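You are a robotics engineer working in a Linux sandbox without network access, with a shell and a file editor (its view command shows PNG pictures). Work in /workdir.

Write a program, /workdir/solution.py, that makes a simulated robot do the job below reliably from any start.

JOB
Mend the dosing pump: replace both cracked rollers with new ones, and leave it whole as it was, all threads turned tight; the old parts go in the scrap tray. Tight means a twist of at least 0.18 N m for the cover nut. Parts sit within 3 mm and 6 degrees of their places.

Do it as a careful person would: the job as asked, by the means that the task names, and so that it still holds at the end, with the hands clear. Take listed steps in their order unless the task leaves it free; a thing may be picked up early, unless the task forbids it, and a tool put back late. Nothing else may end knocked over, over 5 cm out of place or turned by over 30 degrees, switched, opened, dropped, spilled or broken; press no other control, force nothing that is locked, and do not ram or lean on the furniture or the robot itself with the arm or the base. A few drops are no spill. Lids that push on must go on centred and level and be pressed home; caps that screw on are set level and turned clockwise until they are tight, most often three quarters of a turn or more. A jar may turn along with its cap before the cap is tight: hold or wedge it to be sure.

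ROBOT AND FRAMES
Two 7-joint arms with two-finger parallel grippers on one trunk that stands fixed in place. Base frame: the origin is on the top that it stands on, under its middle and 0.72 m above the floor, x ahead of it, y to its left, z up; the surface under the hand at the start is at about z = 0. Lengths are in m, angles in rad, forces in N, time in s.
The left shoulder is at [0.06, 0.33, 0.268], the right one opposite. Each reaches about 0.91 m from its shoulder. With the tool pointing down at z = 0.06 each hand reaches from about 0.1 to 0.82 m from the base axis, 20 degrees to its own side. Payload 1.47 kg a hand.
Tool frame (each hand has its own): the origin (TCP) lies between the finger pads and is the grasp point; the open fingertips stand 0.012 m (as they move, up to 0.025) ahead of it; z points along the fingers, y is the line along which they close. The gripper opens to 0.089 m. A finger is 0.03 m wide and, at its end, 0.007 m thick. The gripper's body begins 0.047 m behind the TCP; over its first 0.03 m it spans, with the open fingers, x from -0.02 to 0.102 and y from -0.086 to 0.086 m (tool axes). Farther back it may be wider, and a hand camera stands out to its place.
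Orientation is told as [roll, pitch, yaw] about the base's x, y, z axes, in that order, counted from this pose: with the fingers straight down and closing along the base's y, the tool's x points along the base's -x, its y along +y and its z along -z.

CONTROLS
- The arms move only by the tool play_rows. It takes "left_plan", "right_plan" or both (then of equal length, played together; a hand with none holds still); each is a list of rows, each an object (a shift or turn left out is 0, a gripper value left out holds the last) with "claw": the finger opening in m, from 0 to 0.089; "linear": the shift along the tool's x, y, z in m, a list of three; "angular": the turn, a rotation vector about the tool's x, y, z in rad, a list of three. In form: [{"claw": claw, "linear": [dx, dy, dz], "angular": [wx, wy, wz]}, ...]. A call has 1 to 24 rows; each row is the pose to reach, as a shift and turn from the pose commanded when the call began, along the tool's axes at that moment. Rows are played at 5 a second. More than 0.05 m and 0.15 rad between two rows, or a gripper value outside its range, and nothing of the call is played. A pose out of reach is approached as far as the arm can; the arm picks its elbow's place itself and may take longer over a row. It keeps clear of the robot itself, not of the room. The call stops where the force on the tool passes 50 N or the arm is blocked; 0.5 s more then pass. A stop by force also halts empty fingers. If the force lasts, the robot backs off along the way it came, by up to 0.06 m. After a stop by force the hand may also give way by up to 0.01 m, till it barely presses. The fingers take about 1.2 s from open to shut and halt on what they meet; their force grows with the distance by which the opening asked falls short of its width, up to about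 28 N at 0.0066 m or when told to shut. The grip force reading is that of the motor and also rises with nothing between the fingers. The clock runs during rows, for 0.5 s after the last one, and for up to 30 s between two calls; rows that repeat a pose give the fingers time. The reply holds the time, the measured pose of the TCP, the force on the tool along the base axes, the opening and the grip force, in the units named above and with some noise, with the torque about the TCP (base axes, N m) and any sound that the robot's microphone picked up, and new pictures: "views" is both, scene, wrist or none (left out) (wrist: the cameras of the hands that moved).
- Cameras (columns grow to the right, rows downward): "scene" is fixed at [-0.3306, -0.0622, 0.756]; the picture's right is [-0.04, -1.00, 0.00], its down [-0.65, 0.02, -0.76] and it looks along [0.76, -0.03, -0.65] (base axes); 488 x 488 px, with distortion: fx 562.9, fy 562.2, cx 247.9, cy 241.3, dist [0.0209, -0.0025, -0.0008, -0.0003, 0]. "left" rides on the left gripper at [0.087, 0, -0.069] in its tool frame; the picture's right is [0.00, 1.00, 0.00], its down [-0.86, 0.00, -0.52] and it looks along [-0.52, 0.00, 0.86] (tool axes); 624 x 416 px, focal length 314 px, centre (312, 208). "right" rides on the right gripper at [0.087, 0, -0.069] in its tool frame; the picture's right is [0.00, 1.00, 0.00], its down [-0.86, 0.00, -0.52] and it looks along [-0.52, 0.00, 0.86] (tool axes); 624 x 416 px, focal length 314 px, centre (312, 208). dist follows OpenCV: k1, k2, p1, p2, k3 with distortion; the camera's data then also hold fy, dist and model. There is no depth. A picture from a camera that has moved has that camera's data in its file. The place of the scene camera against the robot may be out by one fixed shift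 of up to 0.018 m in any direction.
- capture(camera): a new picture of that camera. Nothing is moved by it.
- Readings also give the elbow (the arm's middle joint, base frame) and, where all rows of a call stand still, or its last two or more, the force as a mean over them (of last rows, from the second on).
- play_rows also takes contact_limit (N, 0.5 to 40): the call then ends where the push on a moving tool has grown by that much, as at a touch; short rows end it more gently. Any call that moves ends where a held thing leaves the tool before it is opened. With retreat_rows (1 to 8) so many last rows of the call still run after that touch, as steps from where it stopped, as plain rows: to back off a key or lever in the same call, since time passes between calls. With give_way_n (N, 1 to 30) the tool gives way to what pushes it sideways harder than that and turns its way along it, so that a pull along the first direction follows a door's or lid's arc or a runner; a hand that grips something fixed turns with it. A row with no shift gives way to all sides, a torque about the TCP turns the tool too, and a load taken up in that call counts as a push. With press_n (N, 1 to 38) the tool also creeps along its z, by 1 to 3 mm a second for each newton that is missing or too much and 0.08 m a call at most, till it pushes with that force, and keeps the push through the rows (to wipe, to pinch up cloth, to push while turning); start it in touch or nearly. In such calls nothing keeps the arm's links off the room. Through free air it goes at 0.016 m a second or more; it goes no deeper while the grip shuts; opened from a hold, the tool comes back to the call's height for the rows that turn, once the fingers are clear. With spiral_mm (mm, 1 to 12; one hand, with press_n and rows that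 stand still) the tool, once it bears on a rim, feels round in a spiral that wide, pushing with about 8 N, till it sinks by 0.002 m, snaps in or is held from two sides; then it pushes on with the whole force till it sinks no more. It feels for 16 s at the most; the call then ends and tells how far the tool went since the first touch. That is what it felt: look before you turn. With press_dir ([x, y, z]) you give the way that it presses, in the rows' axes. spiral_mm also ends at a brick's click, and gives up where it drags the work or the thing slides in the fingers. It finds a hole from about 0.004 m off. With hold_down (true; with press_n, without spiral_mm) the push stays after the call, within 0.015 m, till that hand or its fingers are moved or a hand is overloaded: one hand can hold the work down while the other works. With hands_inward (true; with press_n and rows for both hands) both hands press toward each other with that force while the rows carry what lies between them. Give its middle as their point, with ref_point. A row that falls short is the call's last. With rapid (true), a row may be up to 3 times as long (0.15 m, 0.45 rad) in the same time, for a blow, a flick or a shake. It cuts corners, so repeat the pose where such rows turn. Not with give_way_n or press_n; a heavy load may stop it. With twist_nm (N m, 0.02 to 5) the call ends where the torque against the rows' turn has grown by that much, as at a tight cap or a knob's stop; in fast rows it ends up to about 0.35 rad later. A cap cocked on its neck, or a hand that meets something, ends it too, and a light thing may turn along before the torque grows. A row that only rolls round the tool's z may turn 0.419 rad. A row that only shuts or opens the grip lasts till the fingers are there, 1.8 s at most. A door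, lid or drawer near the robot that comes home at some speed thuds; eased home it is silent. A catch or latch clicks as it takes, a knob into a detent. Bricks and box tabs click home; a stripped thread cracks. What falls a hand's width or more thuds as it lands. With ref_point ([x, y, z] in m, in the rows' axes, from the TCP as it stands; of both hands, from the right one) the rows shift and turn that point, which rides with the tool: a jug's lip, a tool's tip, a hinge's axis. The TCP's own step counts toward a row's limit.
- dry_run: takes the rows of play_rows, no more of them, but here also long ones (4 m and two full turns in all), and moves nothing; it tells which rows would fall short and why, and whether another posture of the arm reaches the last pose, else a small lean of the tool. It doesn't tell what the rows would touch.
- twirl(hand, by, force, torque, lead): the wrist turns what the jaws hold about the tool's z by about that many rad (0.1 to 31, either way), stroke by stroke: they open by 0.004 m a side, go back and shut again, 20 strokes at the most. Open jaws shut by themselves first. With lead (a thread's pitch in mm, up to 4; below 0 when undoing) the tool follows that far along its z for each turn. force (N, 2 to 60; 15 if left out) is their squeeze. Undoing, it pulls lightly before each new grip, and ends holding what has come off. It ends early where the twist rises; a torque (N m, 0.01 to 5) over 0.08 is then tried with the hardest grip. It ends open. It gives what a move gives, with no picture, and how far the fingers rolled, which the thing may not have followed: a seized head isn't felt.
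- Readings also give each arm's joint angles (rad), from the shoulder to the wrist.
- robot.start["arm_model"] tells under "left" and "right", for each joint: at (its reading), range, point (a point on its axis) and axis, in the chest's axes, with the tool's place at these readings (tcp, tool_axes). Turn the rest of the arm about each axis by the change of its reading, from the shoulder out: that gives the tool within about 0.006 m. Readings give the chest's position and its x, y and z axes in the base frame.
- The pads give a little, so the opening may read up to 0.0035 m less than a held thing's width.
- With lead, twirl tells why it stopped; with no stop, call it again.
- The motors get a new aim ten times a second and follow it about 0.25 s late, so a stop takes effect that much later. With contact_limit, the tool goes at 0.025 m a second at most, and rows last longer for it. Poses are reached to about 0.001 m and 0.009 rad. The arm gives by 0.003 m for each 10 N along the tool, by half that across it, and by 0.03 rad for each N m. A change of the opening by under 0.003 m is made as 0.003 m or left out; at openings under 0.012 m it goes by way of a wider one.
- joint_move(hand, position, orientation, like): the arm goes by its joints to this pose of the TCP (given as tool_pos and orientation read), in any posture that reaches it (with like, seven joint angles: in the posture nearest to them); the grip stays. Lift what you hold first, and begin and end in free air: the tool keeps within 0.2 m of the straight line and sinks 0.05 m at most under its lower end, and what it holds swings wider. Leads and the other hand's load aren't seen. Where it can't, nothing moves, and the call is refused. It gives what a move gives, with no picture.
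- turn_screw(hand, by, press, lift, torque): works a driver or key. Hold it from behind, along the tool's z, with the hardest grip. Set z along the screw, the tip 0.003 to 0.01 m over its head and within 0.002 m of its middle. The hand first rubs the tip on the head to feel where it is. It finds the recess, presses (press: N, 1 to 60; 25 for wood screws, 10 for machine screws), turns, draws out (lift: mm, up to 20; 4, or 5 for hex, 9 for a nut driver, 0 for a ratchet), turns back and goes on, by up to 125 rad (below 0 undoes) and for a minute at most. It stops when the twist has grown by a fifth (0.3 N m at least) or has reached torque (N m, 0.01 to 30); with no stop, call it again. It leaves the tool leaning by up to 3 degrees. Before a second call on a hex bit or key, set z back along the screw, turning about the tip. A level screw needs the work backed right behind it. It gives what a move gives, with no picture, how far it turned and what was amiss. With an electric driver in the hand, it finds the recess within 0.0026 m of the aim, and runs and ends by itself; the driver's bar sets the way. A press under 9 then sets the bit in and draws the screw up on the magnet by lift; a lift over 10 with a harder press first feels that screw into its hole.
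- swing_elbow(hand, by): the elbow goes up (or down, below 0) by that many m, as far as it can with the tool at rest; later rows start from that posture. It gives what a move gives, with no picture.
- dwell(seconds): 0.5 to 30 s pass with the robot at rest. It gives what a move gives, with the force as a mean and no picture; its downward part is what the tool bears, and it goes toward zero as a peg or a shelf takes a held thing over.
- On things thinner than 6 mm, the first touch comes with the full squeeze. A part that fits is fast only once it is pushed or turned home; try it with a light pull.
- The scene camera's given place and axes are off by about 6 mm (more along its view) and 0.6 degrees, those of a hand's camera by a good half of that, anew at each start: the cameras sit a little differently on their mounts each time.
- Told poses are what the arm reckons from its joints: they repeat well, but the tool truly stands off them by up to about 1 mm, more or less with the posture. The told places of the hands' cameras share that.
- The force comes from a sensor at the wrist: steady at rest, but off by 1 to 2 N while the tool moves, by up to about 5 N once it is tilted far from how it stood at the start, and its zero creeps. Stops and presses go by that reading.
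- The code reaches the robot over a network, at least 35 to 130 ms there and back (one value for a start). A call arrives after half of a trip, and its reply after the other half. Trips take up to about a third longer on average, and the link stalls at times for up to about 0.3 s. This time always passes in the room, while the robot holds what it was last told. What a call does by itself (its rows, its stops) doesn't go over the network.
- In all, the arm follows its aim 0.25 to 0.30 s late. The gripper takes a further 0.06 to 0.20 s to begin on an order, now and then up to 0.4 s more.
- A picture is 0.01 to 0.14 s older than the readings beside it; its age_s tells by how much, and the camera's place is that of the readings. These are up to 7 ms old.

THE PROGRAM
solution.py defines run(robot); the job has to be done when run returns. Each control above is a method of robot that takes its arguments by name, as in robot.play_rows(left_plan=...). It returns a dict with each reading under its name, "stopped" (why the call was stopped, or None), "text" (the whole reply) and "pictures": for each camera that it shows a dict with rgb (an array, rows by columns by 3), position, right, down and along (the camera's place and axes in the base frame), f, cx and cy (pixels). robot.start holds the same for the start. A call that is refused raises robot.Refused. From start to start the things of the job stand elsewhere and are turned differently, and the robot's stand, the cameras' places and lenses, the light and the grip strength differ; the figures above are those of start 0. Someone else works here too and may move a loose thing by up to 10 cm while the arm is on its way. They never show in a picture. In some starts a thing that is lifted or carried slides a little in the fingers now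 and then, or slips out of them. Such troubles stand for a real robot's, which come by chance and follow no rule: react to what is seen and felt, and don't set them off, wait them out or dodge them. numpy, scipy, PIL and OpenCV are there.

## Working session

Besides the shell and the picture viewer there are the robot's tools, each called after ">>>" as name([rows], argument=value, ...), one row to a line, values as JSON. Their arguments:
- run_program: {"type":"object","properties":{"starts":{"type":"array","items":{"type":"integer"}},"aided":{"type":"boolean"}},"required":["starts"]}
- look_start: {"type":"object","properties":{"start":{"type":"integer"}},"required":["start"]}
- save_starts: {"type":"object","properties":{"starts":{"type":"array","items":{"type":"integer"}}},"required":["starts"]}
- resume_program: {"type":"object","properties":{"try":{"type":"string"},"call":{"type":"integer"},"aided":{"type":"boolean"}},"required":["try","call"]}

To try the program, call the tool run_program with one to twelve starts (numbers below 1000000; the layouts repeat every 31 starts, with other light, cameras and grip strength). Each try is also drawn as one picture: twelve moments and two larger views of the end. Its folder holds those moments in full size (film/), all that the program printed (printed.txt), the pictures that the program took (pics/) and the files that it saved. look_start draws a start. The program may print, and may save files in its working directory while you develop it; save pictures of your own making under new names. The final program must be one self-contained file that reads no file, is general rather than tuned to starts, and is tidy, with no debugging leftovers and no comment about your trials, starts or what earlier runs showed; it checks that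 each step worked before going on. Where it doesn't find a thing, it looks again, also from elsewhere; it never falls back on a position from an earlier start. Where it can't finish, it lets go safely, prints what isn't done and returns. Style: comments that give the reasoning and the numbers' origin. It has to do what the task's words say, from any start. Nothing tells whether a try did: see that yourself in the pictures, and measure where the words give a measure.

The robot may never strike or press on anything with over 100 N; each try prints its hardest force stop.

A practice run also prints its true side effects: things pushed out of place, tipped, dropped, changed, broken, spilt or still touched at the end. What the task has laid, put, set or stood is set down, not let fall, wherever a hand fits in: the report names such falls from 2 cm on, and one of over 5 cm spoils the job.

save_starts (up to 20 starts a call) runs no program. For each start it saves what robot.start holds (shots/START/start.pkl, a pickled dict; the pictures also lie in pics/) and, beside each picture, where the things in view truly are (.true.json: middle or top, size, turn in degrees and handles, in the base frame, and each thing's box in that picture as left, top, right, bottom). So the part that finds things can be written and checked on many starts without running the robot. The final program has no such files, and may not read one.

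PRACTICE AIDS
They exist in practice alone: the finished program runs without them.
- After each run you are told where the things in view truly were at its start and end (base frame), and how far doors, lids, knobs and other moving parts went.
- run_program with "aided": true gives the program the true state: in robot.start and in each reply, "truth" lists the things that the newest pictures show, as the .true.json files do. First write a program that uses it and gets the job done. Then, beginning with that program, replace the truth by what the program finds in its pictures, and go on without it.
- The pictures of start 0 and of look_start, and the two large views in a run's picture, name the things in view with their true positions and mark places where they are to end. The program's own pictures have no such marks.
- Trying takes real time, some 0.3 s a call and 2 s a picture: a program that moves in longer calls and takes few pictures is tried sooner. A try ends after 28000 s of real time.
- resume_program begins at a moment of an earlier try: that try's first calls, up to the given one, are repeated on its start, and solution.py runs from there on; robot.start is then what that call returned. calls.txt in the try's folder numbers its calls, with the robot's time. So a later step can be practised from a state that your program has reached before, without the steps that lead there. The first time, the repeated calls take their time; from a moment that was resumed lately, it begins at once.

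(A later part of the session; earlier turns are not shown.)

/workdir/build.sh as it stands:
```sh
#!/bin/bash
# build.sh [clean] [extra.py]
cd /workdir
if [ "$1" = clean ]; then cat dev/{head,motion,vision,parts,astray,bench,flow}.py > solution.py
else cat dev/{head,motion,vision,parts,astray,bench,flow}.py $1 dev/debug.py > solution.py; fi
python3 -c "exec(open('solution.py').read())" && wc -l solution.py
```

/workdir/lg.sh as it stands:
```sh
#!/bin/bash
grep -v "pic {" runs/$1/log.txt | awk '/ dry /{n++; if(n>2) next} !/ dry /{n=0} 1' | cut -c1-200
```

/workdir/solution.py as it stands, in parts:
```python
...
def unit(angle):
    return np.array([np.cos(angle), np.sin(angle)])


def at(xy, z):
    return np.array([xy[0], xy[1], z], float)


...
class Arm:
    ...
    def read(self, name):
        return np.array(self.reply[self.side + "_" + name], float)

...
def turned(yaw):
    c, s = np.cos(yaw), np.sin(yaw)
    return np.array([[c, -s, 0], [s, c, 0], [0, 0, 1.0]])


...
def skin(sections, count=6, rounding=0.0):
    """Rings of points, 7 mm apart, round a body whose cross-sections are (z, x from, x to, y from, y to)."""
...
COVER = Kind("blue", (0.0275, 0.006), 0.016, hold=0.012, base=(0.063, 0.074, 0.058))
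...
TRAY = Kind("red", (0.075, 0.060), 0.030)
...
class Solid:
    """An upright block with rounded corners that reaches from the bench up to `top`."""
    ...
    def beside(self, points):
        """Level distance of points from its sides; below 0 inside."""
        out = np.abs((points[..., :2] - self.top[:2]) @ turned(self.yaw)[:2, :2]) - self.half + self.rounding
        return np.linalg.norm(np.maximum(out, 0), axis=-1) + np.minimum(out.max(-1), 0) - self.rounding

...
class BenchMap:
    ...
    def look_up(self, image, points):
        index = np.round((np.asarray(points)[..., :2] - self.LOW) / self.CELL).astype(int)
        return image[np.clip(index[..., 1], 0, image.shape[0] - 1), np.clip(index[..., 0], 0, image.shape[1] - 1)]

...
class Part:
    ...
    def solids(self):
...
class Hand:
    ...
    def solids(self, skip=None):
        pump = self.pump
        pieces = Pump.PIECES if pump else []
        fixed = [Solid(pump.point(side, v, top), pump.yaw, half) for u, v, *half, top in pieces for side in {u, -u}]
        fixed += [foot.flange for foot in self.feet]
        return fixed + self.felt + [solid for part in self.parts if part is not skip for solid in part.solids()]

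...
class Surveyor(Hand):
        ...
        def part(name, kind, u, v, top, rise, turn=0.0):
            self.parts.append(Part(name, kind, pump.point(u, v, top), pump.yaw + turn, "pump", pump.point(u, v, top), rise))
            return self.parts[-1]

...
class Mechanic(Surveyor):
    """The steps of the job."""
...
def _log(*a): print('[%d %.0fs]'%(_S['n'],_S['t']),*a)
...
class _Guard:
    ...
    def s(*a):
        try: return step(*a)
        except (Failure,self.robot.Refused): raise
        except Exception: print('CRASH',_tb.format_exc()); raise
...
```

```bash
cd /workdir; for r in 043_start207 043_start238 043_start300 049_start331 053_start362; do echo "== $r"; ./lg.sh $r | grep -A400 "prise_out new roller" | grep -m14 "close_on\|slipped\|lay_aside\|approach\|tight_grips\|put_in\|dry" | cut -c1-170; done; grep "^\[2[5-9][0-9] \|^\[3[0-6][0-9] " runs/055_start393/log.txt | cut -c1-150 | awk 'NR>8' | sed 's/^\[[0-9]* [0-9]*s\]//' | cut -c1-90 | sort | uniq -c | sort -rn | head; tail -n +355 runs/055_start393/calls.txt | head -12;  grep "^\[3[56][0-9] " runs/055_start393/log.txt | cut -c1-200 | tail -12
```

```text
== 043_start207
[220 388s]   approach -> ([230.0, -254.0, 300.0], 0, 0.45, 0.0, 'room', [40.0, 40.0, 40.0], 'q', [1.3, 0.7, -0.4, 0.8, 0.7, 1.8, -2.1])
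[221 388s]   tight_grips -> ((0.018), (0.026), 4, [1.7, 1.7, 1.6, 1.2])
[223 419s]   dry 16 : row 7, 8, 9, 10, 11, 12, 13, 16 (row 7: the arm would meet the other arm; short by 0.006 m and 0.175 rad; no clear posture reaches the last pose fro
[224 419s]   dry 16 : row 7, 8, 9, 10, 11, 12, 13, 16 (row 7: the arm would meet the other arm; short by 0.006 m and 0.175 rad; no clear posture reaches the last pose fro
[229 430s]   approach -> ([87.0, -238.0, 41.0], -119, (-0.33), (-0.0), 'room', [1.0, 40.0, 2.0], 'q', [2.4, 0.6, -1.0, 2.1, 1.2, 0.8, 1.7])
[231 434s]   close_on -> ([-11.7, -0.0, 19.7], 'err [-0.5, 0.3, 0.0] tilt 0 dyaw 13', 0.0173)
[233 437s] lay_aside new roller
[234 440s]    swing_elbow {'hand': 'left', 'by': 0.15} None ['left hand out of reach, approached as far as the arm can: row 1'] p [82.1, -228.5, 86.1] F [-0.5, -0.1, -0.4
[235 440s]   dry 16 : row 3, 4 (row 3: the arm would meet the other arm; short by 0.038 m and 0.0 rad; another posture of the arm reaches the last pose)
[236 440s]   dry 18 : row 2, 3 (row 2: the arm would meet the other arm; short by 0.008 m and 0.0 rad; another posture of the arm reaches the last pose)
[341 473s]    swing_elbow {'hand': 'left', 'by': 0.15} None ['left hand out of reach, approached as far as the arm can: row 1'] p [268.5, -0.1, 301.0] F [-0.1, -0.2, -0.5
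[343 478s]   approach -> ([234.0, 52.0, 39.0], -140, -0.35, 0.0, 'room', [31.0, 40.0, 40.0], 'q', [1.2, -0.1, -0.4, 2.7, 0.6, 0.6, 1.0])
[349 490s]   approach -> ([222.0, 40.0, 38.0], 120, 0.0, 0.0, 'room', [28.0, 40.0, 40.0], 'q', [1.3, -0.2, -0.3, 2.7, -0.1, 0.6, 0.1])
[354 494s]   close_on -> ([-0.3, 0.0, 12.6], 'err [-0.4, 0.7, -0.0] tilt 0 dyaw 15', 0.018)
== 043_start238
[218 401s]   approach -> ([230.0, -254.0, 300.0], 0, 0.45, 0.0, 'room', [40.0, 40.0, 40.0], 'q', [1.1, 0.7, 0.1, 0.9, 0.3, 1.7, -2.0])
[219 401s]   tight_grips -> ((0.018), (0.026), 1, [1.6])
[221 433s]   dry 16 : row 7, 8, 9, 10, 11, 12, 13, 16 (row 7: the arm would meet the other arm; short by 0.002 m and 0.052 rad; no clear posture reaches the last pose fro
[222 433s]   dry 16 : row 7, 8, 9, 10, 11, 12, 13, 16 (row 7: the arm would meet the other arm; short by 0.002 m and 0.052 rad; no clear posture reaches the last pose fro
[232 444s]   approach -> ([87.0, -238.0, 44.0], -121, (-0.35), (0.0), 'room', [1.0, 40.0, 3.0], 'q', [1.7, 0.4, -0.3, 2.1, 0.7, 0.5, 2.0])
[233 446s]    play_rows {'contact_limit': 8} None ["left hand out of reach, approached as far as the arm can: row 8 (row 8: the arm would meet the robot's body; short by 
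[235 448s]   approach -> ([87.0, -237.0, 44.0], -121, (-0.35), (0.0), 'room', [0.0, 40.0, 4.0], 'q', [1.7, 0.4, -0.3, 2.1, 0.7, 0.5, 2.0])
[237 452s]   close_on -> ([-11.0, 0.1, 23.2], 'err [-1.3, 0.1, 0.0] tilt 0 dyaw 13', 0.0177)
[239 456s] lay_aside new roller
[240 456s]   dry 16 : row 2, 3, 4 (row 2: the arm would meet the other arm; short by 0.007 m and 0.0 rad; another posture of the arm reaches the last pose)
[241 456s]   dry 18 : row 2, 3 (row 2: the arm would meet the other arm; short by 0.013 m and 0.0 rad; another posture of the arm reaches the last pose)
[347 494s]    swing_elbow {'hand': 'left', 'by': 0.15} None ['left hand out of reach, approached as far as the arm can: row 1'] p [269.5, 0.5, 299.5] F [0.7, 0.3, 0.0] w 
[350 501s]   approach -> ([229.0, 56.0, 42.0], -120, -0.35, 0.0, 'room', [33.0, 40.0, 40.0], 'q', [1.3, -0.2, -0.4, 2.9, 0.6, 0.4, 1.4])
[356 514s]   approach -> ([221.0, 42.0, 38.0], 120, 0.0, 0.0, 'room', [28.0, 40.0, 40.0], 'q', [1.4, -0.2, -0.4, 2.7, -0.1, 0.6, 0.1])
== 043_start300
[222 405s]   approach -> ([230.0, -253.0, 300.0], 0, 0.45, 0.0, 'room', [40.0, 40.0, 40.0], 'q', [1.1, 0.7, -0.0, 0.9, 0.4, 1.8, -2.0])
[223 405s]   tight_grips -> ((0.018), (0.026), 2, [1.4, 1.3])
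[225 436s]   dry 16 : row 7, 8, 9, 10, 11, 12, 13, 16 (row 7: the arm would meet the other arm; short by 0.002 m and 0.07 rad; no clear posture reaches the last pose from
[226 436s]   dry 16 : row 7, 8, 9, 10, 11, 12, 13, 16 (row 7: the arm would meet the other arm; short by 0.004 m and 0.122 rad; no clear posture reaches the last pose fro
[243 448s]   approach -> ([88.0, -238.0, 43.0], -121, (-0.35), (-0.0), 'room', [1.0, 40.0, 4.0], 'q', [2.0, 0.4, -0.5, 2.1, 0.8, 0.5, 1.9])
[245 452s]   close_on -> ([-11.2, 0.0, 22.1], 'err [-0.6, 0.4, 0.0] tilt 0 dyaw 13', 0.0176)
[247 456s] lay_aside new roller
[248 456s]   dry 15 : row 3, 4 (row 3: the arm would meet the other arm; short by 0.035 m and 0.0 rad; another posture of the arm reaches the last pose)
[249 456s]   dry 19 : row 3, 4 (row 3: the arm would meet the other arm; short by 0.035 m and 0.0 rad; another posture of the arm reaches the last pose)
[354 489s]    swing_elbow {'hand': 'left', 'by': 0.15} None ['left hand out of reach, approached as far as the arm can: row 1'] p [269.7, 0.2, 299.8] F [0.0, 0.8, -0.4] w
[357 496s]   approach -> ([293.0, -97.0, 41.0], -100, -0.35, 0.0, 'room', [23.0, 40.0, 40.0], 'q', [1.3, 0.2, -0.3, 2.4, 0.8, 0.4, 1.7])
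[364 512s]   approach -> ([290.0, -112.0, 38.0], 40, 0.0, 0.0, 'room', [17.0, 40.0, 40.0], 'q', [1.1, 0.3, -0.0, 2.1, 0.0, 0.7, -1.4])
[369 516s]   close_on -> ([-0.0, 0.0, 12.5], 'err [-1.1, 0.3, -0.0] tilt 0 dyaw 14', 0.0181)
[370 517s] put_in new roller
== 049_start331
[221 417s]   approach -> ([230.0, -254.0, 300.0], 0, 0.45, 0.0, 'room', [40.0, 40.0, 40.0], 'q', [1.3, 0.8, -0.5, 0.8, 0.7, 1.9, -2.1])
[222 417s]   tight_grips -> ((0.018), (0.026), 2, [1.6, 1.3])
[224 448s]   dry 16 : row 7, 8, 9, 10, 11, 12, 13, 16 (row 7: the arm would meet the other arm; short by 0.002 m and 0.052 rad; no clear posture reaches the last pose fro
[225 448s]   dry 16 : row 7, 8, 9, 10, 11, 12, 13, 16 (row 7: the arm would meet the other arm; short by 0.002 m and 0.07 rad; no clear posture reaches the last pose from
[241 458s]    swing_elbow {'hand': 'left', 'by': 0.15} None ['left hand out of reach, approached as far as the arm can: row 1'] p [269.8, -0.3, 299.6] F [-0.9, -0.1, -0.1
[242 458s]   dry 18 : row 18 (row 18: the arm would meet the robot's body; short by 0.014 m and 0.0 rad; no clear posture reaches the last pose from here; it does with th
[243 458s]   dry 18 : row 18 (row 18: the arm would meet the robot's body; short by 0.013 m and 0.0 rad; no clear posture reaches the last pose from here)
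[268 474s]   approach -> ([88.0, -238.0, 44.0], -121, (-0.34), (0.0), 'room', [1.0, 40.0, 2.0], 'q', [1.4, 0.3, 0.1, 2.1, 0.4, 0.4, 2.1])
[269 476s]    play_rows {'contact_limit': 8} None ["left hand out of reach, approached as far as the arm can: row 8 (row 8: the arm would meet the robot's body; short by 
[271 478s]   approach -> ([88.0, -238.0, 44.0], -121, (-0.36), (0.0), 'room', [0.0, 40.0, 5.0], 'q', [1.4, 0.3, 0.1, 2.1, 0.5, 0.4, 2.1])
[272 480s]    play_rows {'contact_limit': 8} None ["left hand out of reach, approached as far as the arm can: row 9 (row 9: the arm would meet the robot's body; short by 
[274 483s]   approach -> ([88.0, -237.0, 44.0], -121, (-0.36), (0.0), 'room', [-0.0, 40.0, 5.0], 'q', [1.4, 0.3, 0.1, 2.1, 0.5, 0.4, 2.1])
[276 487s]   close_on -> ([-10.3, -0.0, 23.2], 'err [0.1, 0.0, 0.0] tilt 0 dyaw 13', 0.0176)
[278 491s] lay_aside new roller
== 053_start362
[234 440s]   approach -> ([230.0, -254.0, 300.0], 0, 0.45, 0.0, 'room', [40.0, 40.0, 40.0], 'q', [1.2, 0.7, -0.2, 0.8, 0.6, 1.8, -2.0])
[235 440s]   tight_grips -> ((0.018), (0.026), 2, [1.4, 1.3])
[237 472s]   dry 16 : row 7, 8, 9, 10, 11, 12, 16 (row 7: the arm would meet the other arm; short by 0.003 m and 0.087 rad; no clear posture reaches the last pose from he
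[238 472s]   dry 16 : row 7, 8, 9, 10, 11, 12, 13, 16 (row 7: the arm would meet the other arm; short by 0.004 m and 0.122 rad; no clear posture reaches the last pose fro
[256 486s]   approach -> ([85.0, -238.0, 42.0], -121, (-0.35), (0.0), 'room', [1.0, 40.0, 2.0], 'q', [2.2, 0.5, -0.8, 2.1, 1.0, 0.6, 1.8])
[257 488s]    play_rows {'contact_limit': 8} None ["left hand out of reach, approached as far as the arm can: row 8 (row 8: the arm would meet the robot's body; short by 
[258 488s]   dry 7 : row 7 (row 7: the arm would meet the robot's body; short by 0.01 m and 0.0 rad; no clear posture reaches the last pose from here; it does with the to
[260 490s]   approach -> ([85.0, -237.0, 42.0], -121, (-0.35), (0.0), 'room', [-0.0, 40.0, 3.0], 'q', [2.2, 0.5, -0.8, 2.1, 1.0, 0.6, 1.8])
[262 494s]   close_on -> ([-11.1, 0.0, 21.2], 'err [0.1, -0.5, 0.0] tilt 0 dyaw 13', 0.0173)
[264 498s] lay_aside new roller
[265 502s]    swing_elbow {'hand': 'left', 'by': 0.15} None ['left hand out of reach, approached as far as the arm can: row 1'] p [75.9, -230.2, 87.0] F [-0.2, -0.4, -0.2
[266 502s]   dry 16 : row 2, 3, 4 (row 2: the arm would meet the other arm; short by 0.01 m and 0.0 rad; another posture of the arm reaches the last pose)
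[267 502s]   dry 18 : row 2, 3 (row 2: the arm would meet the other arm; short by 0.014 m and 0.0 rad; another posture of the arm reaches the last pose)
[374 541s]    swing_elbow {'hand': 'left', 'by': 0.15} None ['left hand out of reach, approached as far as the arm can: row 1'] p [129.1, -160.9, 299.9] F [-0.4, -0.3, 0.
     17    dry 24 : row 3, 4 (row 3: the arm would meet the other arm; short by 0.034 m and 0.0 ra
     11    dry 19 : row 2, 3 (row 2: the arm would meet the other arm; short by 0.034 m and 0.0 ra
     10    dry 18 : row 2, 3 (row 2: the arm would meet the other arm; short by 0.034 m and 0.0 ra
      8    dry 18 : row 2, 3 (row 2: the arm would meet the other arm; short by 0.019 m and 0.0 ra
      8    dry 16 : row 3, 4 (row 3: the arm would meet the other arm; short by 0.034 m and 0.0 ra
      7    dry 20 : row 2, 3 (row 2: the arm would meet the other arm; short by 0.034 m and 0.0 ra
      6    dry 21 : row 2, 3 (row 2: the arm would meet the other arm; short by 0.034 m and 0.0 ra
      4    dry 23 : row 2, 3 (row 2: the arm would meet the other arm; short by 0.034 m and 0.0 ra
      4    dry 22 : row 2, 3 (row 2: the arm would meet the other arm; short by 0.034 m and 0.0 ra
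      4    dry 18 : row 3, 4 (row 3: the arm would meet the other arm; short by 0.034 m and 0.0 ra
355 578.3 s dry_run
356 578.5 s dry_run
357 578.8 s dry_run
358 578.9 s dry_run
359 579.1 s dry_run
360 579.1 s dry_run
361 583.7 s play_rows
362 583.8 s dry_run
363 588.2 s play_rows
364 589.0 s swing_elbow
365 590.4 s play_rows
366 590.5 s dry_run
[358 559s]   dry 18 : row 2, 3 (row 2: the arm would meet the other arm; short by 0.034 m and 0.0 rad; another posture of the arm reaches the last pose)
[359 559s]   dry 20 : row 2, 3 (row 2: the arm would meet the other arm; short by 0.034 m and 0.0 rad; another posture of the arm reaches the last pose)
[360 559s]   dry 5 : row 2, 3, 4, 5 (row 2: the arm would meet the other arm; short by 0.019 m and 0.0 rad; no clear posture reaches the last pose from here; it does with the tool tur
[363 588s]    play_rows {} stopped in row 20 (left hand): the held thing left the tool; the commanded pose is now the measured one ['heard: thud'] p [262.0, -8.5, 300.2] F [0.3, -0.3, 0.0] w 0.0
[364 589s]    swing_elbow [0.77, -0.281, 0.229, 2.112, 0.068, 1.323, 0.066]
[364 589s]    swing_elbow {'hand': 'left', 'by': 0.15} None ['left hand out of reach, approached as far as the arm can: row 1'] p [262.1, -8.4, 300.1] F [0.3, -0.5, -0.2] w 0.0
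[364 589s]  FAIL lay_aside the new roller slipped out of the fingers
[364 589s] search new roller
[367 595s]   approach -> ([352.0, -9.0, 300.0], 0, 0.45, 0.0, 'room', [40.0, 40.0, 40.0], 'q', [0.9, 0.2, -0.2, 1.6, 0.3, 1.7, -2.5])
[368 595s]   pic {"p": [0.3519, -0.0085, 0.2999], "o": [-0.005, 0.452, 0.0], "w": 0.04}
[368 595s]   suspects -> [([350.0, -138.0, 13.0], (1.43)), ([174.0, -55.0, 23.0], (1.2)), ([154.0, -194.0, 82.0], (1.03)), ([338.0, -167.0, 13.0], (0.98))]
[368 595s]   ranked 68 of 108 0.5 s
```

```bash
cd /workdir; cat dev/vision.py; sed -n 48,130p dev/parts.py; ./build.sh clean; awk 'length>130{print FILENAME": "FNR": "length}' dev/{head,motion,vision,parts,astray,bench,flow}.py; python3 -m pyflakes solution.py 2>&1 | head
```

```text
# ---------------------------------------------------------------- pictures

def turned(yaw):
    c, s = np.cos(yaw), np.sin(yaw)
    return np.array([[c, -s, 0], [s, c, 0], [0, 0, 1.0]])


def circle(radius, z, n=36):
    a = np.arange(n) * 2 * np.pi / n
    return np.column_stack([radius * np.cos(a), radius * np.sin(a), np.full(n, z)])


def cylinder(radius, height, bevel=0.001):
    """Rim points of an upright cylinder whose top centre is the origin."""
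    return np.vstack([circle(radius - bevel, 0), circle(radius, -bevel), circle(radius, -height)])


def block(half_x, half_y, height, bevel=0.001):
    """Corner points of a block whose top centre is the origin."""
    signs = [(1, 1), (1, -1), (-1, -1), (-1, 1)]
    layers = [(bevel, bevel, 0.0)] + [(a, b, z) for z in (-bevel, -height) for a, b in ((bevel, 0), (0, bevel))]
    return np.array([[sx * (half_x - a), sy * (half_y - b), z] for a, b, z in layers for sx, sy in signs])


def skin(sections, count=6, rounding=0.0):
    """Rings of points, 7 mm apart, round a body whose cross-sections are (z, x from, x to, y from, y to)."""
    sections = np.array(sorted(sections), float)
    levels = np.union1d(np.arange(sections[0, 0], sections[-1, 0], 0.007).round(4), sections[:, 0])
    x0, x1, y0, y1 = (np.interp(levels, sections[:, 0], sections[:, k])[:, None] for k in range(1, 5))
    ring = np.array([(a, b) for a in np.linspace(-1, 1, count) for b in np.linspace(-1, 1, count) if 1 in (abs(a), abs(b))])
    a, b = (ring * (1 - rounding + rounding / np.linalg.norm(ring, axis=1, keepdims=True)) + 1).T / 2
    return np.dstack([x0 + a * (x1 - x0), y0 + b * (y1 - y0), levels[:, None] + 0 * a])


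def disc(radius):
    return cv2.getStructuringElement(cv2.MORPH_ELLIPSE, (2 * radius + 1,) * 2)


def blurred(image, sigma):
    return cv2.GaussianBlur(image, (0, 0), sigma)


def ring_values(image, radius):
    """For each pixel the image's twelve values on a ring round it, least first."""
    return np.sort([np.roll(image, tuple(np.round(p[:2]).astype(int)), (0, 1)) for p in circle(radius, 0, 12)], axis=0)


def peaks(image, least):
    """The pixels (column, row) of an image's peaks, highest first."""
    found = (image > least) & (image == cv2.dilate(image, np.ones((15, 15), np.uint8)))
    return np.argwhere(found)[np.argsort(-image[found]), ::-1]


# Edges are sought in differences of channels: blur moves no edge in these.
TINTS = {"dark": (-1 / 3, -1 / 3, -1 / 3), "white": (1 / 3, 1 / 3, 1 / 3), "red": (1, -0.5, -0.5),
         "green": (-0.25, 1, -0.25), "blue": (-0.5, -0.5, 1), "brown": (0, 1, -1)}


def weights(tint):
    """The channels' weights for how much of a colour a pixel has or, for "not green" and the like, lacks."""
    return np.array(TINTS[tint.split()[-1]]) * (-1 if tint.startswith("not ") else 1)


def white_balance(picture):
    """Channel gains that take the cast out: what is bright here (bench, card, robot) is grey or white."""
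    rgb = np.asarray(picture["rgb"], np.float32)[::4, ::4, :3].reshape(-1, 3)
    rgb = rgb[rgb.max(1) < 250] + 1
    bright = rgb[rgb.min(1) > np.percentile(rgb.min(1), 55)]
    return (1 / np.median(bright / bright.mean(1, keepdims=True), axis=0)).astype(np.float32)


class View:
    """A picture of the hand's camera. `mount` (shift and turn, camera axes) corrects the told camera pose."""

    def __init__(self, picture, gains, mount, fingers=()):
        self.rgb = np.asarray(picture["rgb"], np.float32)[..., :3] * gains
        self.soft, self.light = blurred(self.rgb, 0.7), self.rgb.mean(2)
        self.told_place = np.array(picture["position"], float)
        self.told_axes = Rot.from_matrix(np.column_stack([picture[k] for k in ("right", "down", "along")])).as_matrix()
        self.focal = float(picture["f"])
        self.centre = np.array([picture["cx"], picture["cy"]], float)
        self.set_mount(mount)
        self.open = ~self.covered(fingers, 4)

    def set_mount(self, mount):
        self.place = self.told_place + self.told_axes @ mount[:3]
        self.axes = self.told_axes @ Rot.from_rotvec(mount[3:]).as_matrix()

    def project(self, points):
        local = (np.asarray(points, float) - self.place) @ self.axes
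        return local[..., :2] / np.maximum(local[..., 2:], 0.01) * self.focal + self.centre

    def on_plane(self, pixel, z):
        """Where the rays through these pixels meet the level plane at height z."""
        flat = (np.asarray(pixel, float) - self.centre) / self.focal
        ray = np.concatenate([flat, np.ones_like(flat[..., :1])], -1) @ self.axes.T
        return self.place + ray * (z - self.place[2]) / np.minimum(ray[..., 2:], -1e-3)

    def inside(self, pixel, border=2):
        rows, columns = self.rgb.shape[:2]
        return ((pixel >= border) & (pixel <= np.array([columns, rows]) - 1 - border)).all(-1)

    def covered(self, bodies, margin):
        """The mask of the pixels that these convex bodies (arrays of points) cover."""
        mask = np.zeros(self.rgb.shape[:2], np.uint8)
        for points in bodies:
            hull = cv2.convexHull(self.project(points).round().astype(np.int32))
            cv2.fillConvexPoly(mask, hull, 1)
            cv2.polylines(mask, [hull], True, 1, 2 * margin + 1)
        return mask > 0

    def sample(self, image, pixel):
        """The image's values at pixels given as an array of (rows, columns, 2); 0 outside of it."""
        return cv2.remap(np.asarray(image, np.float32), np.clip(pixel, -1e4, 1e4).astype(np.float32), None, cv2.INTER_LINEAR)

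    def at_points(self, image, points):
        return self.sample(image, self.project(np.reshape(points, (1, -1, 3))))[0]

    def in_sight(self, point):
        """Whether a point lies in the picture and not behind a finger."""
        return self.at_points(self.open, point)[0] > 0.5

    def background(self, image):
        """The median of a channel over a quarter of the picture's width round each pixel, without the fingers."""
        filled = np.clip(np.where(self.open, image, np.median(image[self.open])), 0, 255).astype(np.uint8)
        small = cv2.resize(filled, None, fx=0.125, fy=0.125, interpolation=cv2.INTER_AREA)
        return cv2.resize(cv2.medianBlur(small, 21), image.shape[::-1]).astype(np.float32)

    def mask(self, colour):
        """The pixels of a colour, by ratios of channels, so that the exposure does not matter.

        Blue to green is 2 on the handle and 1.2 on the mat; red to green is 3.4 on cap and tray
        and 1.6 on an old roller; a nut has half the blue of the mat or bench round it.
        """
        r, g, b = np.moveaxis(blurred(self.rgb, 0.8) + 3, -1, 0)
        if colour in ("dark", "black"):
            grey = np.maximum(np.abs(b - r), np.abs(g - r)) < 0.15 * b + 6
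            return grey & (b < (0.8 if colour == "dark" else 0.5) * self.background(b))
        return {"blue": (b > 1.6 * g) & (b > 2.2 * r),
                "red": (r > 2 * g) & (r > 2 * b),
                "green": (g > 1.5 * r) & (g > 1.25 * b),
                "brown": (r > 1.25 * g) & (r < 2.4 * g) & (g > 1.2 * b),
                "mat": (b > 1.22 * r) & (b < 2.2 * r) & (b > 1.08 * g) & (g > r),
                "white": (b < 1.2 * r) & (r < 1.2 * b) & (g < 1.15 * r) & (r < 1.15 * g)}[colour]

    def bare_bench(self):
        """The pixels of the bare mat, those that look like the bare top, and those that surely are: they border on the mat.

        Shadows change by under 3 % a pixel, edges by more. A white card is half again as bright as the top.
        """
        light = blurred(self.light, 1.3) + 10
        smooth = self.open & (cv2.dilate(np.hypot(*np.gradient(np.log(light))), disc(1)) < 0.03)
        mat = cv2.morphologyEx((self.mask("mat") & smooth).astype(np.uint8), cv2.MORPH_OPEN, disc(3)) > 0
        grey = self.mask("white") & smooth & (light < 255)
        border = grey & (cv2.dilate(mat.astype(np.uint8), disc(14)) > 0)
        if not border.any():
            return mat, grey, border
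        grey &= light < 1.25 * np.median(light[border])
        labels = cv2.connectedComponents(grey.astype(np.uint8), connectivity=4)[1]
        touch = np.bincount(labels[border & grey], minlength=labels.max() + 1)
        return mat, grey, grey & (touch[labels] > 30)

    def blobs(self, mask, least):
        """Pixel lists (column, row) of the mask's connected patches, largest first."""
        _, labels, stats, _ = cv2.connectedComponentsWithStats((mask & self.open).astype(np.uint8))
        order = [k for k in 1 + np.argsort(-stats[1:, 4]) if stats[k, 4] >= least]
        return [np.argwhere(labels == k)[:, ::-1].astype(float) for k in order[:25]]


OUTLINE_POINTS = 80


def outline_edges(view, shape, place, axes, tint, reach):
    """Looks for the edge of a convex shape up to `reach` pixels from where it should be; with no tint, for any change.

    Returns the outline's points (in the shape's frame), the pixels found for them, the outward
    normals, and how many of the outline's points were in sight.
    """
    pixel = view.project(place + shape @ axes.T)
    hull = cv2.convexHull(pixel.astype(np.float32), returnPoints=False)[:, 0]
    corners = pixel[hull]
    sides = np.roll(corners, -1, 0) - corners
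    lengths = np.linalg.norm(sides, axis=1) + 1e-9
    ends = np.cumsum(lengths)
    along = (np.arange(OUTLINE_POINTS) + 0.5) * ends[-1] / OUTLINE_POINTS
    side = np.searchsorted(ends, along)
    share = ((along - ends[side] + lengths[side]) / lengths[side])[:, None]
    points = shape[hull[side]] * (1 - share) + shape[np.roll(hull, -1)[side]] * share
    normals = sides[side][:, ::-1] * [1, -1] / lengths[side, None]
    start = view.project(place + points @ axes.T)
    normals *= np.sign(((start - corners.mean(0)) * normals).sum(1))[:, None]
    steps = np.arange(-reach - 1.5, reach + 1.51, 0.5)
    profile = view.sample(view.soft, start[:, None] + steps[None, :, None] * normals[:, None])
    fall = profile[:, :-4] - profile[:, 4:]
    fall = fall @ weights(tint) if tint else np.linalg.norm(fall, axis=2) / np.sqrt(3)
    steps = steps[2:-2]
    # Of two edges on a line the nearer one wins unless the other is far stronger.
    best = np.clip(np.argmax(fall * np.exp(-0.5 * (steps / reach) ** 2), axis=1), 1, len(steps) - 2)
    a, b, c = (fall[np.arange(len(best)), best + k] for k in (-1, 0, 1))
    offset = steps[best] + 0.5 * np.clip(0.5 * (a - c) / np.minimum(a - 2 * b + c, -1e-3), -1, 1)
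    in_sight = view.inside(start, reach + 2) & (view.sample(view.open, start[None])[0] > 0.5)
    good = in_sight & (b > max(4.0, 0.2 * np.percentile(b, 70)))
    return points[good], (start + offset[:, None] * normals)[good], normals[good], in_sight.sum()


def edge_misses(view, edges, place, axes):
    points, pixel, normals, _ = edges
    return ((view.project(place + points @ axes.T) - pixel) * normals).sum(1)

class Sighting:
    """Where a thing was seen; share is the part of its outline that lay on an edge of the picture."""

    def __init__(self, top, yaw, share):
        self.top, self.yaw, self.share = top, yaw, share


def settle(view, kind, top, yaw, reaches=(7, 4, 3)):
    """Slides and turns the model at its height until its outlines lie on the picture's edges."""
    start = x = np.array([top[0], top[1], yaw] + [0.0] * len(kind.outlines))
    # Weak pulls fix what the edges leave free. Each outline may be a little fat or thin all round.
    pulls = np.array([30, 30, 1e3 if kind.round else 1] + [2] * len(kind.outlines))
    for reach in reaches:
        edges = [outline_edges(view, shape, at(x, top[2]), turned(x[2]), tint, reach) for shape, tint in kind.outlines]

        def misses(x):
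            return np.concatenate([edge_misses(view, found, at(x, top[2]), turned(x[2])) + fat
                                   for found, fat in zip(edges, x[3:])])

        x = least_squares(lambda x: np.concatenate([misses(x), (x - start) * pulls]), x, loss="soft_l1",
                          f_scale=reach / 6, x_scale=[1e-3, 1e-3, 1e-2] + [1] * len(edges)).x
    in_sight = sum(max(found[3], 0.5 * OUTLINE_POINTS) for found in edges)
    return Sighting(at(x, top[2]), x[2], (np.abs(misses(x)) < 1.0).sum() / in_sight)


def mat_share(view, kind, place):
    """How much of the floor round a thing's foot is the blue mat rather than the grey bench."""
    ring = at(place, 0) + circle(kind.radius + 0.008, 0)
    mat, grey = (view.at_points(view.mask(colour), ring).sum() for colour in ("mat", "white"))
    return mat / max(mat + grey, 1)


def ring_places(view):
    """Where a white ring of a roller's size, with a dark bore and darker round it, lies at a roller's height."""
    top = NEW_ROLLER.tall + MAT / 2
    steps = np.arange(-0.33, 0.33, 0.001)
    middle = view.on_plane(view.centre - [0, 60], top)
    grid = np.dstack(np.meshgrid(middle[0] + steps, middle[1] + steps, [top]))
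    pixel = view.project(grid)
    light = np.log(blurred(view.sample(view.light, pixel), 0.8) + 10)
    ring, outside = ring_values(light, 6.3), ring_values(light, 13)
    score = np.minimum(0.5 * (ring[1] - blurred(light, 1.0)), ring[4] - outside[8])
    score *= (view.sample(view.open & view.mask("white"), pixel) > 0.5) & view.inside(pixel, 6)
    return [grid[row, column] for column, row in peaks(score, 0.04)[:8]]


def sightings(view, kind, floor=None):
    """All things of a kind that stand on the bench in this picture; floor is the height under them, if it is known."""
    guesses = []
    if kind is NEW_ROLLER:
        guesses = [(place, 0.0) for place in ring_places(view)]
    else:
        top = kind.tall + MAT / 2
        # On the mat a nut's top may shine; on the brighter bench its shadow is dark as well.
        colours = ("dark", "black") if kind is NUT else (kind.colour,)
        for pixels in (blob for colour in colours for blob in view.blobs(view.mask(colour), 25)):
            flat = view.on_plane(pixels, top - kind.height / 2)[:, :2]
            box = cv2.boxPoints(cv2.minAreaRect((flat * 1000).astype(np.float32))) / 1000
            length = max(box[1] - box[0], box[2] - box[1], key=np.linalg.norm)
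            place, yaw = at(box.mean(0), top), np.arctan2(length[1], length[0])
            area = cv2.contourArea(cv2.convexHull(view.project(place + kind.shape @ turned(yaw).T).astype(np.float32)))
            if 0.5 * area < len(pixels) < 1.5 * area:
                guesses.append((place, yaw))
    found = []
    for place, yaw in guesses:
        # A pixel covers more ground from afar; the search must not jump to the next edge of a small thing.
        pixels_across = kind.width * view.focal / np.linalg.norm(place - view.place)
        reaches = np.clip(pixels_across * np.array([0.12, 0.07, 0.04]), 2, 10)
        under = MAT * (mat_share(view, kind, place) > 0.33) if floor is None else floor  # the thing hides some of the mat
        top = view.on_plane(view.project(place), kind.tall + under)
        seen = settle(view, kind, top, yaw, reaches)
        if seen.share > (0.8 if kind is NEW_ROLLER else 0.55):  # bolts and print make 0.75 of a roller's outline
            found.append(seen)
    return found
2149 solution.py
python3.13: No module named pyflakes
```

```bash
cd /workdir; python3 - <<'E'
import ast,re,collections
src=open('solution.py').read(); t=ast.parse(src)
names=collections.Counter(re.findall(r'[A-Za-z_]\w*',re.sub(r'#.*','',src)))
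for n in ast.walk(t):
    if isinstance(n,(ast.FunctionDef,ast.ClassDef)) and names[n.name]<2: print('unused def',n.name)
    if isinstance(n,ast.Name) and isinstance(n.ctx,ast.Store) and names[n.id]<2: print('unused var',n.id,n.lineno)
    if isinstance(n,ast.Attribute) and isinstance(n.ctx,ast.Store) and names[n.attr]<2: print('unused attr',n.attr,n.lineno)
for f in ast.walk(t):
    if isinstance(f,ast.FunctionDef):
        loads={x.id for x in ast.walk(f) if isinstance(x,ast.Name) and isinstance(x.ctx,ast.Load)}
        for x in ast.walk(f):
            if isinstance(x,ast.Name) and isinstance(x.ctx,ast.Store) and x.id not in loads and x.id!='_': print('local unused',f.name,x.id)
        for a in f.args.args:
            if a.arg not in loads and a.arg not in('self','cls'): print('arg unused',f.name,a.arg)
print([ (n.name) for n in ast.walk(t) if isinstance(n,ast.FunctionDef) and not ast.get_docstring(n) and n.end_lineno-n.lineno>7])
print(re.findall(r'.*(?:start \d|trial|earlier|debug|TODO).*',src))
E
cat > dev/moved.py <<'E'
GUARD_N,GUARD_S=900,1500
_fs=Mechanic.free_spots; _la=Mechanic.lay_aside; _M={}
def _fs2(self,part):
    spots=_fs(self,part)
    if part.kind is not COVER or part.where!='hand' or _M: return spots
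    out=[]; bench=self.map
    for roller in self.new_rollers:
        for ang,yaw,d in product(np.radians(range(0,360,10)),np.radians(range(0,180,30)),np.arange(0.075,0.11,0.003)):
            c=at(roller.top[:2]+d*unit(ang),0); foot=Solid(at(c,0.06),yaw,COVER.base)
            if not 0.011<foot.beside(roller.top)<0.016 or c[0]<0.15: continue
            pts=at(c,0)+COVER.skin[:40]@turned(yaw).T
            if min(s.beside(pts).min() for s in self.solids(part)+self.trunk)<0.002 or bench.look_up(bench.in_unknown,pts).max()>-0.01: continue
            if Solid(self.tray.top,self.tray.yaw,TRAY.half).beside(pts).min()<0.004 or min(foot.beside(r.top) for r in self.new_rollers)<0.011: continue
            out.append((c,yaw,0.0,roller))
    if not out: _log('NO STAGE'); return spots
    _M['roller']=out[0][3]; _M['todo']=True
    return [o[:3] for o in out if o[3] is _M['roller']][::3]
def _la2(self,part):
    _la(self,part)
    if _M.get('todo'):
        _M['todo']=False; away=(part.top-_M['roller'].top)[:2]; true=part.top.copy()
        part.top=part.top+at(0.08*away/np.linalg.norm(away),0); print('STAGED',true.round(3),part.top.round(3))
Mechanic.free_spots=_fs2; Mechanic.lay_aside=_la2
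_prep=Mechanic.prepare
Mechanic.prepare=lambda self:_prep(self)[:-2]
E
./build.sh dev/moved.py
```

```text
local unused __init__ cells
local unused __init__ cells
['run', '__init__', '__init__', '__init__', '__init__', '__init__', 'note_grip', 'solids', 'close_on', 'find_pump', 'lay_aside', 'unscrew', 'tighten', 'discard']
['    def trial(self, stops):', '        for chosen, patient, trials in ((sample, False, 80), (poses[:3], True, 18)):', '                for stops in self.routes(pose.backed(back)) if trials > 0 else []:', '                    trials -= 1', '                    all_the_way, gets_there = self.arm.trial(stops + [pose])', '        return self.arm.trial([self.arm.within_reach(here.at_height(max(here.place[2], HUB[2])))])[0]', '        way = next((ways[k] for k in order[:12] if self.arm.trial(ways[k])[0]), [pose.backed(HOVER)])']
2312 solution.py
```

>>> run_program(starts=[396,397,398,399], aided=true)

```text
start 396: the program ran to its end; ended at 502 s after 280 calls; force stops 0; side effects: none; picture: runs/056_start396/film.png
truly, at the start (base frame, m): pump tube middle [0.26, -0.15, 0.063], turned -90.0 degrees; roller middle [0.146, 0.014, 0.012], turned -93.0 degrees; roller middle [0.092, -0.183, 0.012], turned 39.0 degrees; rotor bar middle [0.272, -0.15, 0.082], turned -90.0 degrees; pump cover middle [0.262, -0.15, 0.088], turned -90.0 degrees; rotor cap middle [0.272, -0.15, 0.094], turned -90.0 degrees; cover nut middle [0.262, -0.088, 0.118], turned -90.0 degrees; cover nut middle [0.262, -0.212, 0.118], turned -90.0 degrees; cracked roller middle [0.272, -0.171, 0.065], turned -90.0 degrees; scrap top [0.255, 0.24, 0.007], turned -90.0 degrees; leaflet middle [0.59, 0.048, 0.133], turned -91.0 degrees; scrap screen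 middle [0.348, -0.442, 0.017], turned 1.0 degrees
truly, at the end (base frame, m): pump tube middle [0.26, -0.15, 0.063], turned -90.0 degrees; roller middle [0.272, -0.13, 0.065], turned -113.0 degrees; roller middle [0.272, -0.171, 0.065], turned 9.0 degrees; rotor bar middle [0.272, -0.15, 0.082], turned -90.0 degrees; pump cover middle [0.262, -0.15, 0.088], turned -90.0 degrees; rotor cap middle [0.272, -0.15, 0.094], turned -129.0 degrees; cover nut middle [0.395, -0.185, 0.012], turned 84.0 degrees; cover nut middle [0.195, 0.079, 0.012], turned 149.0 degrees; cracked roller middle [0.279, 0.241, 0.019], turned -29.0 degrees; cracked roller middle [0.279, 0.21, 0.019], turned -90.0 degrees; scrap top [0.255, 0.24, 0.007], turned -90.0 degrees; scrap screen middle [0.35, -0.603, 0.017], turned -1.0 degrees; scrap screen middle [0.348, -0.442, 0.017], turned 1.0 degrees; rinse arm middle [0.257, -0.565, 0.014], turned -90.0 degrees; leaflet middle [0.59, 0.048, 0.133], turned -91.0 degrees; wash arm middle [0.193, -0.56, 0.016], turned -90.0 degrees
STAGED [0.225 0.059 0.077] [0.294 0.099 0.077]
Trying again: the left arm was stopped on its way
The pump is mended.
calls 280 dry 38 robot 502 s wall 367 s elbow (0.418, 'left', 73)

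start 397: the program ran to its end; ended at 514 s after 277 calls; force stops 0; side effects: none; picture: runs/056_start397/film.png
truly, at the start (base frame, m): pump tube middle [0.26, -0.15, 0.063], turned -90.0 degrees; roller middle [0.192, 0.077, 0.015], turned 105.0 degrees; roller middle [0.111, 0.112, 0.012], turned 18.0 degrees; rotor bar middle [0.272, -0.15, 0.082], turned -90.0 degrees; pump cover middle [0.262, -0.15, 0.088], turned -90.0 degrees; rotor cap middle [0.272, -0.15, 0.094], turned -90.0 degrees; cover nut middle [0.262, -0.088, 0.118], turned -90.0 degrees; cover nut middle [0.262, -0.212, 0.118], turned -90.0 degrees; cracked roller middle [0.272, -0.129, 0.065], turned -90.0 degrees; cracked roller middle [0.272, -0.171, 0.065], turned -90.0 degrees; scrap top [0.255, 0.24, 0.007], turned -90.0 degrees; leaflet middle [0.579, 0.007, 0.133], turned -79.0 degrees; scrap screen middle [0.348, -0.442, 0.017], turned 1.0 degrees
truly, at the end (base frame, m): pump tube middle [0.26, -0.15, 0.063], turned -90.0 degrees; roller middle [0.272, -0.129, 0.065], turned 5.0 degrees; roller middle [0.272, -0.171, 0.065], turned 10.0 degrees; rotor bar middle [0.272, -0.15, 0.082], turned -90.0 degrees; pump cover middle [0.263, -0.149, 0.088], turned -90.0 degrees; rotor cap middle [0.272, -0.15, 0.094], turned -81.0 degrees; cover nut middle [0.395, -0.185, 0.012], turned -151.0 degrees; cover nut middle [0.199, 0.019, 0.012], turned 147.0 degrees; cracked roller middle [0.279, 0.242, 0.019], turned -30.0 degrees; cracked roller middle [0.279, 0.211, 0.019], turned -90.0 degrees; scrap top [0.255, 0.24, 0.007], turned -90.0 degrees; leaflet middle [0.579, 0.007, 0.133], turned -79.0 degrees; scrap screen middle [0.35, -0.603, 0.017],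 turned -1.0 degrees; scrap screen middle [0.348, -0.442, 0.017], turned 1.0 degrees; rinse arm middle [0.257, -0.565, 0.014], turned -90.0 degrees; wash arm middle [0.193, -0.56, 0.016], turned -90.0 degrees
STAGED [0.293 0.059 0.077] [0.372 0.045 0.077]
Trying again: the left arm was stopped on its way
The pump is mended.
calls 277 dry 37 robot 514 s wall 358 s elbow (0.4229, 'left', 73)

start 398: the program ran to its end; ended at 657 s after 370 calls; force stops 0; side effects: none; picture: runs/056_start398/film.png
truly, at the start (base frame, m): pump tube middle [0.26, -0.15, 0.063], turned -90.0 degrees; roller middle [0.156, 0.103, 0.013], turned 169.0 degrees; roller middle [0.226, -0.003, 0.015], turned -15.0 degrees; rotor bar middle [0.272, -0.15, 0.082], turned -90.0 degrees; pump cover middle [0.262, -0.15, 0.088], turned -90.0 degrees; rotor cap middle [0.272, -0.15, 0.094], turned -90.0 degrees; cover nut middle [0.262, -0.088, 0.118], turned -90.0 degrees; cover nut middle [0.262, -0.212, 0.118], turned -90.0 degrees; cracked roller middle [0.272, -0.129, 0.065], turned -90.0 degrees; cracked roller middle [0.272, -0.171, 0.065], turned -90.0 degrees; scrap top [0.255, 0.24, 0.007], turned -90.0 degrees; leaflet middle [0.592, -0.051, 0.133], turned -101.0 degrees; scrap tray middle [0.255, 0.24, 0.018], turned -90.0 degrees; scrap screen middle [0.348, -0.442, 0.017], turned 1.0 degrees
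truly, at the end (base frame, m): pump tube middle [0.26, -0.15, 0.063], turned -90.0 degrees; roller middle [0.272, -0.17, 0.065], turned 138.0 degrees; roller middle [0.272, -0.129, 0.065], turned -66.0 degrees; rotor bar middle [0.272, -0.15, 0.082], turned -90.0 degrees; pump cover middle [0.261, -0.15, 0.088], turned -90.0 degrees; rotor cap middle [0.272, -0.15, 0.094], turned 140.0 degrees; cover nut middle [0.2, 0.056, 0.012], turned -98.0 degrees; cover nut middle [0.129, -0.15, 0.009], turned -36.0 degrees; cracked roller middle [0.276, 0.237, 0.019], turned -32.0 degrees; cracked roller middle [0.275, 0.207, 0.019], turned -92.0 degrees; scrap top [0.254, 0.238, 0.007], turned -91.0 degrees; leaflet middle [0.592, -0.051, 0.133], turned -101.0 degrees; scrap screen middle [0.348, -0.442, 0.017], turned 1.0 degrees; scrap screen middle [0.35, -0.603, 0.017], turned -1.0 degrees; rinse arm middle [0.257, -0.565, 0.014], turned -90.0 degrees; wash arm middle [0.193, -0.56, 0.016], turned -90.0 degrees
STAGED [0.24  0.083 0.077] [0.253 0.161 0.077]
Trying again: the left arm was stopped on its way
Trying again: the cover slipped out of the fingers
Trying again: the fingers closed to 0.0 mm, which is not the cover
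The pump is mended.
calls 370 dry 56 robot 657 s wall 453 s elbow (0.4861, 'left', 73)

start 399: the program ran to its end; ended at 532 s after 285 calls; force stops 0; side effects: none; picture: runs/056_start399/film.png
truly, at the start (base frame, m): pump tube middle [0.26, -0.15, 0.063], turned -90.0 degrees; roller middle [0.182, 0.07, 0.015], turned 119.0 degrees; roller middle [0.115, 0.125, 0.012], turned 123.0 degrees; rotor bar middle [0.272, -0.15, 0.082], turned -90.0 degrees; pump cover middle [0.262, -0.15, 0.088], turned -90.0 degrees; rotor cap middle [0.272, -0.15, 0.094], turned -90.0 degrees; cover nut middle [0.262, -0.088, 0.118], turned -90.0 degrees; cover nut middle [0.262, -0.212, 0.118], turned -90.0 degrees; cracked roller middle [0.272, -0.129, 0.065], turned -90.0 degrees; cracked roller middle [0.272, -0.171, 0.065], turned -90.0 degrees; scrap top [0.255, 0.24, 0.007], turned -90.0 degrees; leaflet middle [0.55, 0.055, 0.133], turned -90.0 degrees; scrap tray middle [0.255, 0.24, 0.018], turned -90.0 degrees; scrap screen middle [0.348, -0.442, 0.017], turned 1.0 degrees
truly, at the end (base frame, m): pump tube middle [0.26, -0.15, 0.063], turned -90.0 degrees; roller middle [0.272, -0.17, 0.065], turned -79.0 degrees; roller middle [0.272, -0.129, 0.065], turned 104.0 degrees; rotor bar middle [0.272, -0.15, 0.082], turned -90.0 degrees; pump cover middle [0.263, -0.151, 0.088], turned -90.0 degrees; rotor cap middle [0.272, -0.15, 0.094], turned 99.0 degrees; cover nut middle [0.196, 0.014, 0.012], turned -49.0 degrees; cover nut middle [0.391, -0.191, 0.012], turned 104.0 degrees; cracked roller middle [0.279, 0.242, 0.019], turned -30.0 degrees; leaflet middle [0.55, 0.055, 0.133], turned -90.0 degrees; scrap screen middle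 [0.35, -0.603, 0.017], turned -1.0 degrees; scrap screen middle [0.348, -0.442, 0.017], turned 1.0 degrees; rinse arm middle [0.257, -0.565, 0.014], turned -90.0 degrees; wash arm middle [0.193, -0.56, 0.016], turned -90.0 degrees
STAGED [0.274 0.07  0.077] [0.354 0.069 0.077]
Trying again: the left arm was stopped on its way
The pump is mended.
calls 285 dry 38 robot 532 s wall 379 s elbow (0.4092, 'left', 215)
```

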